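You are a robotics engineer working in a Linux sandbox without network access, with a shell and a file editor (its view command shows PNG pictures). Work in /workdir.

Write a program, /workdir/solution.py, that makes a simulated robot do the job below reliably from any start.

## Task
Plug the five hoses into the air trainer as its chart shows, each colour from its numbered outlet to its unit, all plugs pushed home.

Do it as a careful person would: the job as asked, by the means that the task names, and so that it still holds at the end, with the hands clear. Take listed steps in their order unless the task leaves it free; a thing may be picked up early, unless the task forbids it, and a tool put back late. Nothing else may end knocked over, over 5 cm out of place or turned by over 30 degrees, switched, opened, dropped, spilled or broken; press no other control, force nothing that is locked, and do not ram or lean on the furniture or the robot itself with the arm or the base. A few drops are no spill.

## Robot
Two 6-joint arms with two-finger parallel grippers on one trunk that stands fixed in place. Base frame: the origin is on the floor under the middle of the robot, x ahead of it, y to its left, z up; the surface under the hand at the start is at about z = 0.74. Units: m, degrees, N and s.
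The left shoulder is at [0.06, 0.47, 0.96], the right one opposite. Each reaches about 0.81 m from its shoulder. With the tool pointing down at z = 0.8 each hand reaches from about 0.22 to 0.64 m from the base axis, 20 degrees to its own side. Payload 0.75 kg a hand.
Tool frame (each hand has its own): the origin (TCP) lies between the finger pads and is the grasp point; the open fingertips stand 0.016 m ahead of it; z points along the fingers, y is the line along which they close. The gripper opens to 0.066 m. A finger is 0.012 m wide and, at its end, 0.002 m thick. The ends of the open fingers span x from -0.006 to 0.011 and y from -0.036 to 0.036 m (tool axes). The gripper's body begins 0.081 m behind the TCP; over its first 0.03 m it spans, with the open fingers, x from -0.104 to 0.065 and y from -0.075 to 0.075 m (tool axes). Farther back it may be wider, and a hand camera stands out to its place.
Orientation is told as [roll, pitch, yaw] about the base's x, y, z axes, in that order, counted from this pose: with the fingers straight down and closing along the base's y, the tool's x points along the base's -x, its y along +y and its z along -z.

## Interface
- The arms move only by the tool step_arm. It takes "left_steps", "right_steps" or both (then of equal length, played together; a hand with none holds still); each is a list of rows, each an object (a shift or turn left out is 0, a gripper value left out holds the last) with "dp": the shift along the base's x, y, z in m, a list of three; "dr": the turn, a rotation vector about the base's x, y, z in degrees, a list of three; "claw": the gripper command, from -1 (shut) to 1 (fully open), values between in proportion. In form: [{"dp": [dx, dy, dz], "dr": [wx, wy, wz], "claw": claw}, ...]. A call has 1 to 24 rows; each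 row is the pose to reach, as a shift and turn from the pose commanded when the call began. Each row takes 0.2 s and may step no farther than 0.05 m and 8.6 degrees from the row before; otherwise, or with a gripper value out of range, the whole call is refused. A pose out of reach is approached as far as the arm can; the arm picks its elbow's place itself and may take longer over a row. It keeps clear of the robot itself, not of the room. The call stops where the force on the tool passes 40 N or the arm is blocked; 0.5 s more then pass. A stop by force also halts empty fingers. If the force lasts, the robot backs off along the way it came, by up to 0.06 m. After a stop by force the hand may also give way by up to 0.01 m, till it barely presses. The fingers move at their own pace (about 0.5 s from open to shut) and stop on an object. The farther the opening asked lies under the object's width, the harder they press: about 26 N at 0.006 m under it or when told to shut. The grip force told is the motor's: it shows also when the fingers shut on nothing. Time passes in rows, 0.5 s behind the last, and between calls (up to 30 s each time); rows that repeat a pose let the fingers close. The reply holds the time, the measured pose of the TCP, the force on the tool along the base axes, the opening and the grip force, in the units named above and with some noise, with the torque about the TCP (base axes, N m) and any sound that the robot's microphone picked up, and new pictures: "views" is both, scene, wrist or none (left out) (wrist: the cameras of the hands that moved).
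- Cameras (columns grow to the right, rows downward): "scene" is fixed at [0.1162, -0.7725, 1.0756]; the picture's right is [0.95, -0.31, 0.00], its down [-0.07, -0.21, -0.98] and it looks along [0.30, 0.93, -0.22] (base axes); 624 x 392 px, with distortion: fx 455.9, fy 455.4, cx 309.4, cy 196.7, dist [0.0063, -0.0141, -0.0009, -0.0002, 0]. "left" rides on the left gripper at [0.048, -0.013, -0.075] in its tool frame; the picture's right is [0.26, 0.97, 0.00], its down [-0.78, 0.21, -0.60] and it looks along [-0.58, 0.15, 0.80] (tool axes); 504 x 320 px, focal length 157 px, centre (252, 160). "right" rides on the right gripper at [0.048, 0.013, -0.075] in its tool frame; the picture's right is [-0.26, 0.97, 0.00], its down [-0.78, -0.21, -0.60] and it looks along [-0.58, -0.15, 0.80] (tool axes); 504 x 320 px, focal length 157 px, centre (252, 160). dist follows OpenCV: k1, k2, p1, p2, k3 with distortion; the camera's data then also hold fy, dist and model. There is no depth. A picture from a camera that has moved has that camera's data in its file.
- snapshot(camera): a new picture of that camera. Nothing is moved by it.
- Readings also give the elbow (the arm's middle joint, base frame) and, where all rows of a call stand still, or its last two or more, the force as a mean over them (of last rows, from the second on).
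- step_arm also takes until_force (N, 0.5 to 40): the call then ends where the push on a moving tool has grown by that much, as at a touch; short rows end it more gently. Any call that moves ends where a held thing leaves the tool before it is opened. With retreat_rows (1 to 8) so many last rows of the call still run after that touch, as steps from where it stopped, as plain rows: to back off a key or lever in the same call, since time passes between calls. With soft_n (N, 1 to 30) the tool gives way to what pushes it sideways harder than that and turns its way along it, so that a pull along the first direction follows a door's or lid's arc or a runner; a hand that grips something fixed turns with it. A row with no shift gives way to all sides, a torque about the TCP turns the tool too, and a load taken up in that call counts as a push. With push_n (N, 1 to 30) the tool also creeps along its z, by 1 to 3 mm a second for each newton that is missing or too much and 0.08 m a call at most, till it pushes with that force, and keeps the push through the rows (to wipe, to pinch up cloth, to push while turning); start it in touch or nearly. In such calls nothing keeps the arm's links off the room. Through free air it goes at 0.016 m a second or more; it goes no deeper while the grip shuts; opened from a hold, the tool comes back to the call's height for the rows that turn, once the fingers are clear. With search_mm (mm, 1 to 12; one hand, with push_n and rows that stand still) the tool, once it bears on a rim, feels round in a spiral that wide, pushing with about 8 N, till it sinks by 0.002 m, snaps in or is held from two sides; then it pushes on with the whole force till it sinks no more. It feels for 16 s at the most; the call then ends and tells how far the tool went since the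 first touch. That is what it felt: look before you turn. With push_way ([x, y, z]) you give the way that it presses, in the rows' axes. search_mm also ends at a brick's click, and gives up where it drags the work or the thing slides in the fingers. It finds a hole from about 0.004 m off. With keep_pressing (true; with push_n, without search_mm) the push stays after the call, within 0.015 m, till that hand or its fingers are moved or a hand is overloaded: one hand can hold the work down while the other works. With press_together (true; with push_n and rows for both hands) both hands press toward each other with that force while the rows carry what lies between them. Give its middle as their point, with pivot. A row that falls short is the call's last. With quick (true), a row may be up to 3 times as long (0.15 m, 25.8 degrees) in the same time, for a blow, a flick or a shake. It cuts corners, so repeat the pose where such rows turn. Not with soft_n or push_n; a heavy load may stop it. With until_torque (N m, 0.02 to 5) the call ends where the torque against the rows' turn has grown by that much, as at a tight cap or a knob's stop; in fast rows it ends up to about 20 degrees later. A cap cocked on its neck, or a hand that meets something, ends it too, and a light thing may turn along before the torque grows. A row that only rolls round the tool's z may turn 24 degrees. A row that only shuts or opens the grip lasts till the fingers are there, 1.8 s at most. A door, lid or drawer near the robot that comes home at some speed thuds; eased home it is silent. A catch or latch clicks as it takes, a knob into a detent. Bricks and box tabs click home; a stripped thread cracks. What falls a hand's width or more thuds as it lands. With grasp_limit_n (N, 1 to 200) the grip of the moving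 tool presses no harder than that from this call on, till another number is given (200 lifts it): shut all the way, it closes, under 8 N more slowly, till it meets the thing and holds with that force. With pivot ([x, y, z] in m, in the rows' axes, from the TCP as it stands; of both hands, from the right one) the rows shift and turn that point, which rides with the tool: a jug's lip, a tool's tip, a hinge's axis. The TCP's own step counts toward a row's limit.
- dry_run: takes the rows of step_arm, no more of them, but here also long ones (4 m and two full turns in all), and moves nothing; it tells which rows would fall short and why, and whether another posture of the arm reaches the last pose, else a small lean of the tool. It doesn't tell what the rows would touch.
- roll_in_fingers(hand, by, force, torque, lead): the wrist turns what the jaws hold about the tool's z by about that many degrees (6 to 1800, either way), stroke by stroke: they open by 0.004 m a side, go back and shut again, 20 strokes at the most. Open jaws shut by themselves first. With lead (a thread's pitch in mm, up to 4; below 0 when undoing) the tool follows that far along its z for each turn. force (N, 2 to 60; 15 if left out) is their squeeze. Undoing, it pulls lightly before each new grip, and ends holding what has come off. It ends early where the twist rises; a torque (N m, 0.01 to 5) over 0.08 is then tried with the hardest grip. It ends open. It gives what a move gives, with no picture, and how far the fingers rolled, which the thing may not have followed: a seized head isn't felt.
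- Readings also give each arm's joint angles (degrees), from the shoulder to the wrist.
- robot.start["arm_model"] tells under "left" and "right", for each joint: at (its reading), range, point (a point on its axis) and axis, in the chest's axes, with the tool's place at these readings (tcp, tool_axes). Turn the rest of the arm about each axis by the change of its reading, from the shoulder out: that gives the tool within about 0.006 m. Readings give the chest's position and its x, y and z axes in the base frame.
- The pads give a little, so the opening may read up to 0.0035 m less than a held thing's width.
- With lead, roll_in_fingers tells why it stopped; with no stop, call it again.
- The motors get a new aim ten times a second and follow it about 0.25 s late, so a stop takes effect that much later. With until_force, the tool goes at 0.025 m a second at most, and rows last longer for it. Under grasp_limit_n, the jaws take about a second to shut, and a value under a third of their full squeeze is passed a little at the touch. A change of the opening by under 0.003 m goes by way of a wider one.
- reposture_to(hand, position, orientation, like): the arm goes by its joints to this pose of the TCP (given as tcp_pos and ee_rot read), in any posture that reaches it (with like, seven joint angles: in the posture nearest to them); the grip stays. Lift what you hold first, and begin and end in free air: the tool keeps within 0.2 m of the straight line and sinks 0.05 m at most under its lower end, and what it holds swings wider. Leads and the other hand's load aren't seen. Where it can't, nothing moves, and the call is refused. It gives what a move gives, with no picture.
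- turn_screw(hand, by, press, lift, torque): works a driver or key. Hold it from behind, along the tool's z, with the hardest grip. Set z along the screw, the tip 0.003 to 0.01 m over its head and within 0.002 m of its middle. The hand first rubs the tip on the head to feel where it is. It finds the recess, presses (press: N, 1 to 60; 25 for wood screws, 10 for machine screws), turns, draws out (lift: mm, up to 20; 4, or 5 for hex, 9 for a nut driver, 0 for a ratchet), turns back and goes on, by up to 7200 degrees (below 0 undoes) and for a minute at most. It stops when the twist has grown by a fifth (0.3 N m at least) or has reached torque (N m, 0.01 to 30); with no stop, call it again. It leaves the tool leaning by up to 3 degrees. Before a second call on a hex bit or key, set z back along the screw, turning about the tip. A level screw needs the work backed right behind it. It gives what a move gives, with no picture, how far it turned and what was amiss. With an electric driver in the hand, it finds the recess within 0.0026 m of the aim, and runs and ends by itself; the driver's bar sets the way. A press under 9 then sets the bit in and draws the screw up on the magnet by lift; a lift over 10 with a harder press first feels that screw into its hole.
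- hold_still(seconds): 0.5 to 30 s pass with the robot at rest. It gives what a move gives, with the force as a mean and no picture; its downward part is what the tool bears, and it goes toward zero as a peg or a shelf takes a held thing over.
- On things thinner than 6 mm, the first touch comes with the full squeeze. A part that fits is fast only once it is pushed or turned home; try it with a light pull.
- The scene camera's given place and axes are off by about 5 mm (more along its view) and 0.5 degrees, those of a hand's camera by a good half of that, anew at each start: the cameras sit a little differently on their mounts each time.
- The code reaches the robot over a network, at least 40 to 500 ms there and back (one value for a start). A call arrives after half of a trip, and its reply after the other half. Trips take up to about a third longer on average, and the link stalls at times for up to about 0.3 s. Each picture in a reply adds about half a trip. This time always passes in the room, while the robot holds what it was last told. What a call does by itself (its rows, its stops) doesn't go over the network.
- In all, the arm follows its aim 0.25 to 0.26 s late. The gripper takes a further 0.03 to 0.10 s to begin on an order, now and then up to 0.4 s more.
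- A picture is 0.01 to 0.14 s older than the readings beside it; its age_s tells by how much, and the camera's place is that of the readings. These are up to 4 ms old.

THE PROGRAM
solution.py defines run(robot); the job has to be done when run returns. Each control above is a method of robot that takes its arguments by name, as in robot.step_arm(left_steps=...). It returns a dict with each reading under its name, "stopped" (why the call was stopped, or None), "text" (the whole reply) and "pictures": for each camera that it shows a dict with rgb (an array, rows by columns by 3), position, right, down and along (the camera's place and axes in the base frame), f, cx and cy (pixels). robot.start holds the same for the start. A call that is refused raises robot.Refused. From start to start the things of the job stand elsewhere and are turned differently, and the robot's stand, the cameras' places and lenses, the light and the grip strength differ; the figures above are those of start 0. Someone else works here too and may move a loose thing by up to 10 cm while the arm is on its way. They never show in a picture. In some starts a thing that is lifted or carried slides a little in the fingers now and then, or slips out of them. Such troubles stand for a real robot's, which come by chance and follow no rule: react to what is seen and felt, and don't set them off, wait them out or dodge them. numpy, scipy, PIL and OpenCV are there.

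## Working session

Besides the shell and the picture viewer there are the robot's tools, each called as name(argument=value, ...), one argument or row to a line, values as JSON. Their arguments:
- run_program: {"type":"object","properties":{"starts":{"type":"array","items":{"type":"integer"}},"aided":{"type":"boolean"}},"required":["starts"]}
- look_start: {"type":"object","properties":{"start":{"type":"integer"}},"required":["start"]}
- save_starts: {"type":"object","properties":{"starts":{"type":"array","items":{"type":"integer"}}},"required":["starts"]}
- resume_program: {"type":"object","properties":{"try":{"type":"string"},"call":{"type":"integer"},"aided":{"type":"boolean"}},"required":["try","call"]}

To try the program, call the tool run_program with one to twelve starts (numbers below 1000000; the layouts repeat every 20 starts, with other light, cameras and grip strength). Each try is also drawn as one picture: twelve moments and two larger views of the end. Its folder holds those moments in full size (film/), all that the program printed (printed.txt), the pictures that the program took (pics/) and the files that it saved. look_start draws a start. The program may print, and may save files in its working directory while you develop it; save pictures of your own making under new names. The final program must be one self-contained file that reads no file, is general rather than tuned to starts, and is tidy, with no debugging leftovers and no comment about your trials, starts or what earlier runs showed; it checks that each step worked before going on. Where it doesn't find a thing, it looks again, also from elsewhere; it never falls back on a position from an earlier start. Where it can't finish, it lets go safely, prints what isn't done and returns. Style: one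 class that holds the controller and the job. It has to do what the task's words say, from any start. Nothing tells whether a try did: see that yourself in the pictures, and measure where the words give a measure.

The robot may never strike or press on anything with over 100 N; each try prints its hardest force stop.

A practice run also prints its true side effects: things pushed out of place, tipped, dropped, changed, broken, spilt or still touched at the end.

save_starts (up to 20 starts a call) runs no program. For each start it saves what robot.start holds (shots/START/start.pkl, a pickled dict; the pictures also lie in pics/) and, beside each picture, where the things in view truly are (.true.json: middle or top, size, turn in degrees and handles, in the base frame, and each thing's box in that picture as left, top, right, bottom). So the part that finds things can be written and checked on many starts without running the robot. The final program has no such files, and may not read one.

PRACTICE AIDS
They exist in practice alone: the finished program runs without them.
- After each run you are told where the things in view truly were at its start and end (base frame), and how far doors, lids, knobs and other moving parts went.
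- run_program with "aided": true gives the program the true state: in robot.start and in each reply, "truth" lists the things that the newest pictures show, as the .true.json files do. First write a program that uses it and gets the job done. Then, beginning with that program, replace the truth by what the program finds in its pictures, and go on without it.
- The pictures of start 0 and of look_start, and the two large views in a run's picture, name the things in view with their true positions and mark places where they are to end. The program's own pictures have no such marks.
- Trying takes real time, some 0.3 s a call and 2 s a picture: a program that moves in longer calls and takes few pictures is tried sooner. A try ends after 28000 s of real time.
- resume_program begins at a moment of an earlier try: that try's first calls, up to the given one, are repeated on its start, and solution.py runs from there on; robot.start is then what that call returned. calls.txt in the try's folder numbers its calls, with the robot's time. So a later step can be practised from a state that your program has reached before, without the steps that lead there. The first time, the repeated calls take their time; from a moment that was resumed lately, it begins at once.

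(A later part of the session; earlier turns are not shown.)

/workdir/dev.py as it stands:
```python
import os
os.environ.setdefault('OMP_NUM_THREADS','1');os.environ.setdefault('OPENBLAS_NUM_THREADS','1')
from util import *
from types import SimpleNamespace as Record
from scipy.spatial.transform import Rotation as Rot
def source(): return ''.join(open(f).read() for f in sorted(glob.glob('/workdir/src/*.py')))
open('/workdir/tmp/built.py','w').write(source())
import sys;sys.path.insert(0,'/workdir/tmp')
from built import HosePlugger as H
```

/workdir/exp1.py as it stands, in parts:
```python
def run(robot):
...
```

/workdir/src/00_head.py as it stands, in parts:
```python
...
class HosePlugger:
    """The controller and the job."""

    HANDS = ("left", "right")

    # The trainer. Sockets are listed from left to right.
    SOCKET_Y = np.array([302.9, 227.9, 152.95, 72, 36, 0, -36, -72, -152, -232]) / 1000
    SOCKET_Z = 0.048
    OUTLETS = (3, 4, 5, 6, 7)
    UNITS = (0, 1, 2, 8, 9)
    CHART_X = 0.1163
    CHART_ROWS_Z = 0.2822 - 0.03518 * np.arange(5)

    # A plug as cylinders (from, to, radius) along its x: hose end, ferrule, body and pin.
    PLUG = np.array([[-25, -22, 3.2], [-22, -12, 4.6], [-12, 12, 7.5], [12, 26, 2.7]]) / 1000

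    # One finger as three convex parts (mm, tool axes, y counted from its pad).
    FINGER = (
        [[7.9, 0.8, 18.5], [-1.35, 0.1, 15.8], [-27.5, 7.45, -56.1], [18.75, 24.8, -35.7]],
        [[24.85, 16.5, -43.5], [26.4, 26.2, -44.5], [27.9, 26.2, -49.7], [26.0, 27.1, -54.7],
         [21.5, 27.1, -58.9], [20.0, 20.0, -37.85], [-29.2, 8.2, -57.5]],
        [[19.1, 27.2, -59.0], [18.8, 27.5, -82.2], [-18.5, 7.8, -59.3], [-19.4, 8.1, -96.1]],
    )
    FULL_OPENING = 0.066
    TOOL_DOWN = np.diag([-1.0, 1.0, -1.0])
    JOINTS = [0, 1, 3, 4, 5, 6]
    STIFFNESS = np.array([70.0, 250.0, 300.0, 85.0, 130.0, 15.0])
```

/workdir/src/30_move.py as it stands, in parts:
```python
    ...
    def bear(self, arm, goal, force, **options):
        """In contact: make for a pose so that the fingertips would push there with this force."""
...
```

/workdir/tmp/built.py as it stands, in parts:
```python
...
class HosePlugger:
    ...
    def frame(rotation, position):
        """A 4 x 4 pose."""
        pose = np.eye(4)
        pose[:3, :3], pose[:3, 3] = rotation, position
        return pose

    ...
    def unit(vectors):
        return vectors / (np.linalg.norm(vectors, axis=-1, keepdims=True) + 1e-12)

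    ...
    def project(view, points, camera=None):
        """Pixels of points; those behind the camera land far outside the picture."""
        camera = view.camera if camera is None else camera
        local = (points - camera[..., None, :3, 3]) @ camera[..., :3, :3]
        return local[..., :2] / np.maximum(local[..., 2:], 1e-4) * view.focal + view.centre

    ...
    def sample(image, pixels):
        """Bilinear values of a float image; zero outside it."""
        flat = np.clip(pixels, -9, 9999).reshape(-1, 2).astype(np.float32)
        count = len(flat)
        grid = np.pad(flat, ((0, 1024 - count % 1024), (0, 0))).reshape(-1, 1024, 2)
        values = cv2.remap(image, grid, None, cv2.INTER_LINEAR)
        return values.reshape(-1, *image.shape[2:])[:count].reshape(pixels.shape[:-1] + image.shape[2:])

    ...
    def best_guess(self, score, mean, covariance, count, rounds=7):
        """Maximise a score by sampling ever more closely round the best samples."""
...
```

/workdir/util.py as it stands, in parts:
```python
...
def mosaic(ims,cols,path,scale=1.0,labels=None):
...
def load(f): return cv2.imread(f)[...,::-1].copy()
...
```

```bash
cd /workdir
cat col.py | head -40; python - <<'EOF'
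from dev import *
V=pickle.load(open('tmp/views2.pkl','rb'))
print(type(V),len(V));v=V[0] if isinstance(V,list) else list(V.values())[0];print(type(v), vars(v).keys() if hasattr(v,'__dict__') else len(v))
for v in V[:28]: print(v.i,v.arm.name,v.camera[:3,3].round(3),v.camera[:3,2].round(2))
EOF
```

```text
from dev import *
V=pickle.load(open('tmp/views2.pkl','rb'));s=H.__new__(H)
off={1:(0,.1),3:(.05,-.05),4:(0,.05),7:(0,-.05),8:(0,.1),10:(0,.15),11:(0,0),13:(0,.05),16:(.05,.05),19:(.05,.05)}
C={};crops=[];T=[]
rng=np.random.default_rng(1)
for v in V:
    o=off[int(v.run.split('start')[1])];W=np.array([-0.5-o[0],0.053-o[1],-0.744]);im=v.image.astype('f4');cl=v.clear.astype('f4')
    g=np.mgrid[-.28:-.02:.01,-.28:.42:.01,0:1].reshape(3,-1).T;uv=s.project(v,g);tab=np.median(s.sample(im,uv)[s.sample(cl,uv)>.99],0);T.append(tab)
    for t in v.truth:
        if 'plug' not in t['name']: continue
        c=np.array(t['centre'])+W;a=np.radians(t['yaw']+90);ax=np.array([np.cos(a),np.sin(a),0])
        uv=s.project(v,np.array([c-ax*.002+[0,0,.005],c-ax*.0195+[0,0,.002],c+ax*.02+[0,0,.002]]))
        if s.sample(cl,uv).min()<1: continue
        d=np.linalg.norm(c-v.camera[:3,3])
        if d<.25:
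            col=s.sample(im,uv)/tab;C.setdefault(t['name'].split()[0],[]).append(col[0]);C.setdefault('brass',[]).append(col[1]);C.setdefault('pin',[]).append(col[2])
            if d<.2: crops.append(cv2.getRectSubPix(v.image,(70,70),tuple(uv[0])))
    C.setdefault('finger',[]).append(im[200,150 if v.arm.name=='right' else 354]/tab)
print(np.percentile(T,[0,50,100],axis=0),np.percentile(np.array(T)/np.array(T)[:,1:2],[0,50,100],axis=0))
for k,c in C.items():
    c=np.array(c);n=c/c.sum(1,keepdims=True);print(k,len(c),'lum',np.percentile(c.mean(1),[2,50,98]).round(2),'chroma',np.median(n,0).round(3),np.percentile(n,3,axis=0).round(3),np.percentile(n,97,axis=0).round(3))
mosaic([crops[i] for i in rng.permutation(len(crops))[:40]],10,'tmp/a.png',2)
<class 'list'> 219
<class 'types.SimpleNamespace'> dict_keys(['arm', 'image', 'focal', 'centre', 'joints', 'opening', 'reading', 'truth', 'clear', 'tool', 'camera', 'fit', 'run', 'i'])
0 right [-0.217 -0.098  0.262] [ 0.9  -0.12 -0.41]
1 right [-0.163 -0.076  0.148] [ 0.96 -0.12 -0.26]
2 right [-0.16  -0.193  0.122] [ 0.96 -0.13 -0.25]
3 right [-0.149 -0.318  0.144] [ 0.85  0.2  -0.49]
4 right [-0.149 -0.195  0.11 ] [ 0.82 -0.13 -0.55]
5 right [-0.146 -0.084  0.103] [ 0.82  0.09 -0.57]
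6 right [-0.153 -0.122  0.135] [ 0.6  -0.58 -0.55]
7 right [-0.155 -0.204  0.151] [ 0.71  0.38 -0.59]
8 right [-0.166 -0.104  0.235] [ 0.59 -0.12 -0.8 ]
9 right [-0.168 -0.24   0.224] [ 0.56 -0.11 -0.82]
10 right [-0.217 -0.172  0.275] [ 0.57 -0.12 -0.81]
0 left [-0.222 -0.     0.264] [ 0.88  0.17 -0.44]
1 left [-0.167 -0.022  0.153] [ 0.94  0.17 -0.29]
2 left [-0.165  0.093  0.128] [ 0.94  0.18 -0.28]
3 left [-0.154  0.221  0.147] [ 0.86 -0.14 -0.5 ]
4 left [-0.155  0.096  0.114] [ 0.81  0.17 -0.57]
5 left [-0.149 -0.015  0.109] [ 0.8  -0.05 -0.59]
6 left [-0.155  0.022  0.141] [ 0.55  0.6  -0.58]
7 left [-0.161  0.107  0.156] [ 0.73 -0.34 -0.59]
8 left [-0.168  0.006  0.241] [ 0.57  0.14 -0.81]
9 left [-0.169  0.14   0.229] [ 0.54  0.15 -0.83]
10 left [-0.221  0.076  0.279] [ 0.55  0.14 -0.83]
0 right [-0.232 -0.143  0.262] [ 0.91 -0.1  -0.39]
1 right [-0.175 -0.116  0.149] [ 0.97 -0.09 -0.25]
2 right [-0.171 -0.232  0.127] [ 0.96 -0.1  -0.25]
4 right [-0.16  -0.239  0.113] [ 0.84 -0.09 -0.53]
5 right [-0.157 -0.129  0.106] [ 0.83  0.1  -0.55]
6 right [-0.159 -0.164  0.137] [ 0.63 -0.55 -0.55]
```

```bash
cd /workdir; cat > src/40_see.py <<'EOF'

    # ------------------------------------------------------------------ colours

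    def classify(self, view):
        """Give a view, for each material, the chance that a pixel shows it."""
        pixels = self.project(view, np.mgrid[-0.28:-0.02:0.01, -0.28:0.42:0.01, 0:1].reshape(3, -1).T)
        bare = self.sample(view.clear, pixels) > 0.99
        table = np.median(self.sample(view.image, pixels[bare]), 0) if bare.any() else view.image.mean((0, 1))
        logs = np.log((cv2.GaussianBlur(view.image, (0, 0), 0.6) + 3) / (table + 3))
        features = np.dstack([logs[..., 0] - logs[..., 1], logs[..., 2] - logs[..., 1], logs.mean(2)])
        odds = {name: (1 + (((features - mean) / spread) ** 2).sum(2) / 6) ** -4.5 / np.prod(spread) ** 0.5
                for name, (mean, spread) in self.MATERIALS.items()}
        total = sum(odds.values())
        view.shows = {name: (odd / total).astype(np.float32) for name, odd in odds.items()}
EOF
cat > col2.py <<'EOF'
from dev import *
V=pickle.load(open('tmp/views2.pkl','rb'));s=H.__new__(H)
off={1:(0,.1),3:(.05,-.05),4:(0,.05),7:(0,-.05),8:(0,.1),10:(0,.15),11:(0,0),13:(0,.05),16:(.05,.05),19:(.05,.05)}
C={}
for v in V:
    v.camera[2,3]+=0.004
    o=off[int(v.run.split('start')[1])];W=np.array([-0.5-o[0],0.053-o[1],-0.74]);im=v.image.astype('f4');cl=v.clear.astype('f4')
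    g=np.mgrid[-.28:-.02:.01,-.28:.42:.01,0:1].reshape(3,-1).T;uv=s.project(v,g);ok=s.sample(cl,uv)>.99;tab=np.median(s.sample(im,uv)[ok],0)
    L=np.log((cv2.GaussianBlur(im,(0,0),0.6)+3)/(tab+3));Fe=np.dstack([L[...,0]-L[...,1],L[...,2]-L[...,1],L.mean(2)]).astype('f4')
    C.setdefault('table',[]).extend(s.sample(Fe,uv[ok][::20]))
    for t in v.truth:
        if 'plug' not in t['name']: continue
        c=np.array(t['centre'])+W;a=np.radians(t['yaw']+90);ax=np.array([np.cos(a),np.sin(a),0]);c=c-0.002*ax
        e=s.unit(v.camera[:3,3]-c);sd=s.unit(np.cross(e,ax))
        if abs(e@ax)>0.7 or np.linalg.norm(c-v.camera[:3,3])>.32: continue
        for k,P in ((t['name'].split()[0],[(x,y) for x in (-6,0,6) for y in (-4.5,0,4.5)]),('brass',[(-18,-1.5),(-18,1.5),(-17,0)]),('pin',[(22,0)])):
            uv=s.project(v,np.array([c+ax*x/1000+sd*y/1000 for x,y in P]))
            if s.sample(cl,uv).min()==1: C.setdefault(k,[]).extend(s.sample(Fe,uv))
for k,c in C.items():
    c=np.array(c);q=np.percentile(c,[2,16,50,84,98],axis=0).round(2);print(k,len(c),*q.T)
c=np.array(C['table'])
for lo,hi in ((-1,-.7),(-.7,-.5),(-.5,-.3),(-.3,-.1),(-.1,.1),(.1,.5)):
    m=(c[:,2]>lo)&(c[:,2]<hi);print(lo,hi,m.sum(),*np.percentile(c[m,:2],[16,50,84],axis=0).round(2).T)
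EOF
python col2.py
```

```text
table 6460 [-0.31 -0.02 -0.    0.01  0.31] [-0.5  -0.02  0.    0.02  0.22] [-0.93 -0.28 -0.    0.11  0.22]
black 1251 [0.05 0.1  0.14 0.17 0.2 ] [-0.05  0.01  0.06  0.11  0.15] [-1.68 -1.33 -1.08 -0.81 -0.47]
brass 2151 [0.1  0.18 0.28 0.33 0.38] [-0.61 -0.45 -0.32 -0.08  0.1 ] [-0.84 -0.49 -0.16  0.24  0.62]
pin 845 [0.06 0.11 0.14 0.18 0.27] [-0.37 -0.    0.03  0.08  0.15] [-0.55 -0.26 -0.03  0.23  0.48]
yellow 1710 [0.27 0.29 0.31 0.33 0.36] [-1.3  -1.19 -1.05 -0.87 -0.7 ] [-0.81 -0.43 -0.15  0.06  0.17]
blue 1512 [-0.42 -0.35 -0.29 -0.22 -0.09] [0.53 0.64 0.69 0.73 0.77] [-1.1  -0.79 -0.49 -0.27 -0.06]
green 1341 [-0.79 -0.7  -0.62 -0.49 -0.28] [-0.56 -0.48 -0.43 -0.35 -0.18] [-1.43 -1.   -0.61 -0.37 -0.05]
red 675 [0.69 0.89 1.05 1.13 1.19] [-0.16 -0.07  0.    0.05  0.08] [-1.42 -1.03 -0.57 -0.24 -0.02]
-1 -0.7 215 [-0.31  0.01  0.22] [-0.37 -0.01  0.09]
-0.7 -0.5 219 [-0.27 -0.    0.12] [-0.28 -0.01  0.13]
-0.5 -0.3 455 [-0.04 -0.    0.09] [-0.18 -0.01  0.03]
-0.3 -0.1 1058 [-0.03 -0.01  0.01] [-0.03 -0.01  0.02]
-0.1 0.1 3220 [-0.02 -0.    0.01] [-0.01  0.    0.02]
0.1 0.5 1196 [-0.01 -0.    0.01] [0.   0.02 0.03]
```

```bash
cd /workdir; python - <<'EOF'
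p='src/00_head.py';t=open(p).read()
t=t.replace('''    # One finger as''','''    # Middle and half range of log(red / green), log(blue / green) and log(brightness),
    # all counted from the table's colour in the same picture.
    MATERIALS = {
        "red": ((1.0, 0.0, -0.6), (0.55, 0.25, 1.6)),
        "green": ((-0.6, -0.42, -0.6), (0.36, 0.3, 1.6)),
        "blue": ((-0.28, 0.66, -0.5), (0.25, 0.38, 1.6)),
        "yellow": ((0.3, -1.08, -0.2), (0.15, 0.48, 1.5)),
        "black": ((0.14, 0.06, -1.25), (0.09, 0.17, 0.8)),
        "brass": ((0.27, -0.33, 0.0), (0.17, 0.3, 1.3)),
        "steel": ((0.14, 0.03, 0.1), (0.09, 0.17, 0.75)),
        "table": ((0.0, 0.0, -0.2), (0.07, 0.09, 1.5)),
    }
    COLOURS = ("red", "green", "blue", "yellow", "black")

    # One finger as''');open(p,'w').write(t)
EOF
cat > src/40_see.py <<'EOF'

    # ------------------------------------------------------------ finding plugs

    def classify(self, view):
        """Give a view, for each material, how much each pixel looks like it."""
        pixels = self.project(view, np.mgrid[-0.28:-0.02:0.01, -0.28:0.42:0.01, 0:1].reshape(3, -1).T)
        seen = self.sample(view.clear, pixels) > 0.99
        table = np.median(self.sample(view.image, pixels[seen]), 0) if seen.any() else view.image.mean((0, 1))
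        logs = np.log((cv2.GaussianBlur(view.image, (0, 0), 0.6) + 3) / (table + 3))
        tones = np.dstack([logs[..., 0] - logs[..., 1], logs[..., 2] - logs[..., 1], logs.mean(2)])
        view.shows = {name: (view.unhidden / (1 + (((tones - middle) / span) ** 2).sum(2) ** 3)).astype(np.float32)
                      for name, (middle, span) in self.MATERIALS.items()}

    def likeness(self, view, colour, centres, axes):
        """How much a view looks like a plug of this colour at each centre and axis (0 to 1)."""
        sights = self.unit(view.camera[:3, 3] - centres)
        across = self.unit(np.cross(sights, axes))
        slant = (sights * axes).sum(1)
        slant = np.clip(slant / np.sqrt(1.01 - slant ** 2), -1.2, 1.2)[:, None, None]

        def share(image, spots, shift=0.0):
            along, aside = np.array(spots).T[..., None] / 1000
            points = centres[:, None] + (along + shift) * axes[:, None] + aside * across[:, None]
            return self.sample(image, self.project(view, points)).mean(1)

        own, brass, steel = (view.shows[name] for name in (colour, "brass", "steel"))
        rear, front = -0.003 * np.maximum(slant, 0), -0.003 * np.minimum(slant, 0)
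        body = share(own, [(x, y) for x in (-9, -3, 3, 9) for y in (-5, 0, 5)])
        ferrule = share(np.maximum(brass, 0.5 * steel), [(x, y) for x in (-16, -19) for y in (-2, 0, 2)], rear)
        pin = share(steel, [(17, 0), (20, 0), (22, 0)], front)
        around = (share(own, [(x, y) for x in (-7, 0, 7) for y in (-11, 11)])
                  + share(own, [(17, y) for y in (-6, 0, 6)], 2 * front)
                  + share(own, [(-17, y) for y in (-6, 0, 6)], rear)) / 3
        return body * (0.3 + 0.45 * ferrule + 0.25 * pin) * (1 - 0.7 * around)

    @staticmethod
    def direction(heading, rise):
        return np.stack([np.cos(heading) * np.cos(rise), np.sin(heading) * np.cos(rise), np.sin(rise)], -1)

    @classmethod
    def plug_pose(cls, centre, axis):
        """A plug's pose with its y level."""
        side = cls.unit(np.cross([0, 0, 1], axis))
        return cls.frame(np.c_[axis, side, np.cross(axis, side)], centre)

    def spot_plugs(self, view, colour):
        """The plugs of one colour that seem to lie on the table in a view, best first."""
        grid = np.mgrid[-0.33:-0.006:0.002, -0.33:0.45:0.002, self.REST_Z:1][..., 0].transpose(1, 2, 0)
        thick = cv2.blur(self.sample(view.shows[colour], self.project(view, grid)), (5, 5))
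        centres = grid.reshape(-1, 3)[np.argsort(-thick, None)[:min((thick > 0.55).sum(), 1500)]]
        headings = np.arange(0, 2 * np.pi, np.pi / 18)
        guesses = np.c_[np.repeat(centres[:, :2], len(headings), 0), np.tile(headings, len(centres))]

        def score(values):
            return self.likeness(view, colour, np.c_[values[:, :2], np.full(len(values), self.REST_Z)],
                                 self.direction(values[:, 2], 0 * values[:, 2]))

        scores, plugs = score(guesses), []
        while len(plugs) < 4 and scores.max(initial=0) > 0.25:
            first = guesses[scores.argmax()]
            best = self.best_guess(score, first, np.diag([0.0015, 0.0015, 0.1]) ** 2, 240, 3)
            pose = self.plug_pose([*best[:2], self.REST_Z], self.direction(best[2], 0))
            plugs.append(Record(colour=colour, pose=pose, score=score(best[None])[0], view=view))
            scores[np.linalg.norm(guesses[:, :2] - first[:2], axis=1) < 0.013] = 0
        return sorted(plugs, key=lambda plug: -plug.score)
EOF
sed -i 's/^    # Middle and half range/    REST_Z = 0.0075\n\n&/' src/00_head.py; python - <<'EOF'
p='/workdir/src/00_head.py';t=open(p).read();t=t.replace("/ 1000\n\n    REST_Z","/ 1000\n    REST_Z");open(p,'w').write(t)
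EOF
cat > det1.py <<'EOF'
from dev import *
import time
V=pickle.load(open('tmp/views2.pkl','rb'));s=H.__new__(H);s.random=np.random.default_rng(0)
off={1:(0,.1),3:(.05,-.05),4:(0,.05),7:(0,-.05),8:(0,.1),10:(0,.15),11:(0,0),13:(0,.05),16:(.05,.05),19:(.05,.05)}
TP=[];FP=[];E=[];crops=[];lab=[];t0=time.time();n=0
for v in V:
    if v.i not in (8,9,10): continue
    v.camera[2,3]+=0.004;v.image=v.image.astype('f4');v.clear=v.clear.astype('f4');v.unhidden=v.clear;s.classify(v);n+=1
    o=off[int(v.run.split('start')[1])];W=np.array([-0.5-o[0],0.053-o[1],-0.74])
    crop=lambda c:cv2.getRectSubPix(v.image,(56,56),tuple(s.project(v,c[None])[0])).astype('u1')
    for col in s.COLOURS:
        P=s.spot_plugs(v,col);used=set()
        for t in v.truth:
            if t['name']!=col+' hose plug': continue
            a=np.radians(t['yaw']+90);ax=s.direction(a,0);c=W+t['centre']-0.002*ax
            m=[p for p in P if np.linalg.norm(p.pose[:3,3]-c)<0.008];used|={id(p) for p in m}
            if s.sample(v.clear,s.project(v,np.array([c-.028*ax,c+.028*ax]))).min()<1 or abs(c[1]-v.camera[1,3])>0.22: continue
            sc=m[0].score if m and m[0].pose[:3,0]@ax>0 else 0;TP.append(sc)
            if sc: E.append(np.r_[(m[0].pose[:3,3]-c)@m[0].pose[:3,:2]*1000,np.degrees(np.cross(ax,m[0].pose[:3,0])[2])])
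            if sc<0.55: crops.append(crop(c));lab.append('T %s %.2f'%(col[:3],sc))
        for p in P:
            if id(p) not in used and abs(p.pose[1,3]-v.camera[1,3])<0.3:
                FP.append(p.score)
                if p.score>.4: crops.append(crop(p.pose[:3,3]));lab.append('F %s %.2f'%(col[:3],p.score))
print((time.time()-t0)/n,len(TP),np.percentile(TP,[0,2,10,50,90]),len(FP),np.sort(FP)[-12:]);print(np.percentile(E,[2,16,50,84,98],axis=0))
mosaic(crops[:40],10,'tmp/m.png',2.5,lab)
EOF
python det1.py
```

```text
0.18365564743677776 250 [0.     0.     0.526  0.8648 0.9751] 114 [0.3854 0.3891 0.3934 0.4001 0.4307 0.4381 0.4382 0.4791 0.4914 0.4974 0.504  0.5063]
[[-1.4205 -1.9356 -4.0565]
 [ 0.1628 -0.8857 -1.6405]
 [ 1.0839 -0.2305  0.7353]
 [ 2.2678  0.3995  3.6422]
 [ 3.0442  1.4677  6.2918]]
```

View /workdir/tmp/m.png

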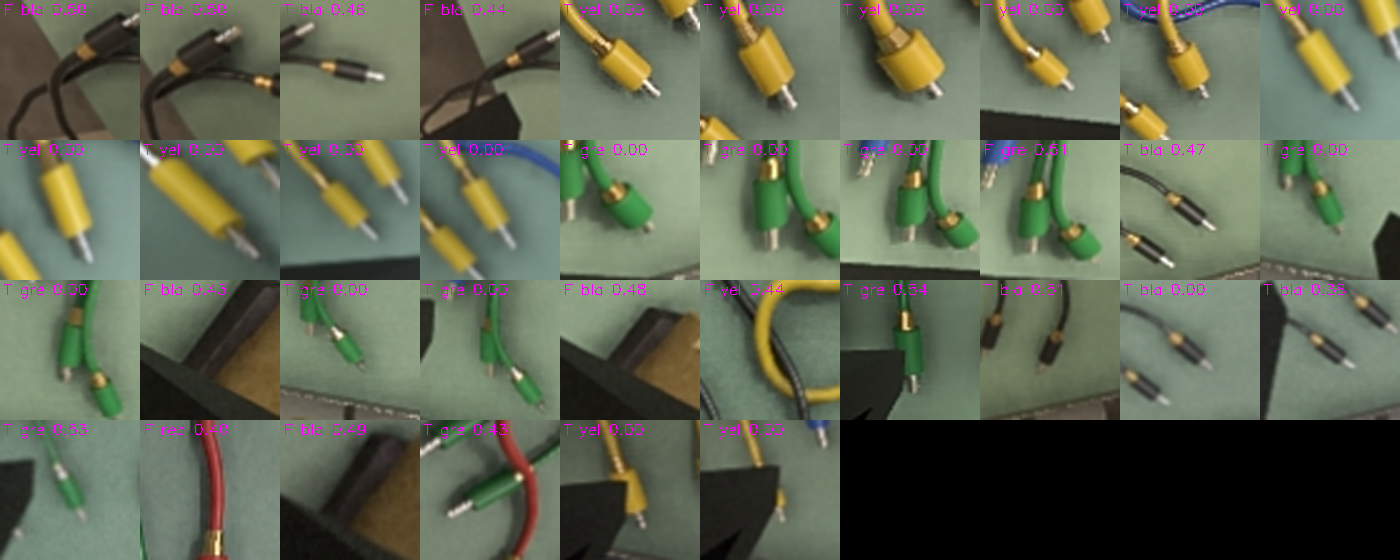

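```bash
cd /workdir; sed -i "s/            if sc<0.55: crops/            if sc==0: print(v.run,col,t['yaw'],t['tilt'],t['centre'][2],[(round(p.score,2),round(np.degrees(np.arctan2(p.pose[1,0],p.pose[0,0])))) for p in m])\n&/" det1.py; python det1.py
```

```text
runs/005_start10 yellow 136.0 92 0.748 [(np.float32(0.87), 45)]
runs/005_start10 yellow 126.0 89 0.747 [(np.float32(0.97), 36)]
runs/005_start10 yellow 136.0 92 0.748 [(np.float32(0.93), 49)]
runs/005_start10 yellow 136.0 92 0.748 [(np.float32(0.77), 49)]
runs/005_start10 yellow 126.0 89 0.747 [(np.float32(0.9), 35)]
runs/005_start10 yellow 136.0 92 0.748 [(np.float32(0.97), 46)]
runs/005_start10 yellow 126.0 89 0.747 [(np.float32(0.94), 35)]
runs/005_start10 yellow 136.0 92 0.748 [(np.float32(0.82), 38)]
runs/005_start10 yellow 136.0 92 0.748 [(np.float32(0.94), 44)]
runs/005_start10 yellow 126.0 89 0.747 [(np.float32(0.88), 35)]
runs/005_start11 green 132.0 83 0.748 [(np.float32(0.73), 41)]
runs/005_start11 green 96.0 90 0.747 [(np.float32(0.82), 10)]
runs/005_start11 green 96.0 90 0.747 [(np.float32(0.87), 7)]
runs/005_start11 green 132.0 83 0.748 [(np.float32(0.8), 43)]
runs/005_start11 green 96.0 90 0.747 [(np.float32(0.82), 11), (np.float32(0.49), -117)]
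runs/005_start11 green 132.0 83 0.748 [(np.float32(0.5), 43)]
runs/005_start11 green 96.0 90 0.747 [(np.float32(0.55), 9), (np.float32(0.34), 65)]
runs/005_start19 black -63.0 90 0.747 []
runs/005_start8 yellow -67.0 90 0.747 []
runs/005_start8 yellow -67.0 90 0.747 []
0.1949349284172058 250 [0.     0.     0.526  0.8648 0.9751] 114 [0.3854 0.3891 0.3934 0.4001 0.4307 0.4381 0.4382 0.4791 0.4914 0.4974 0.504  0.5063]
[[-1.4205 -1.9356 -4.0565]
 [ 0.1628 -0.8857 -1.6405]
 [ 1.0839 -0.2305  0.7353]
 [ 2.2678  0.3995  3.6422]
 [ 3.0442  1.4677  6.2918]]
```

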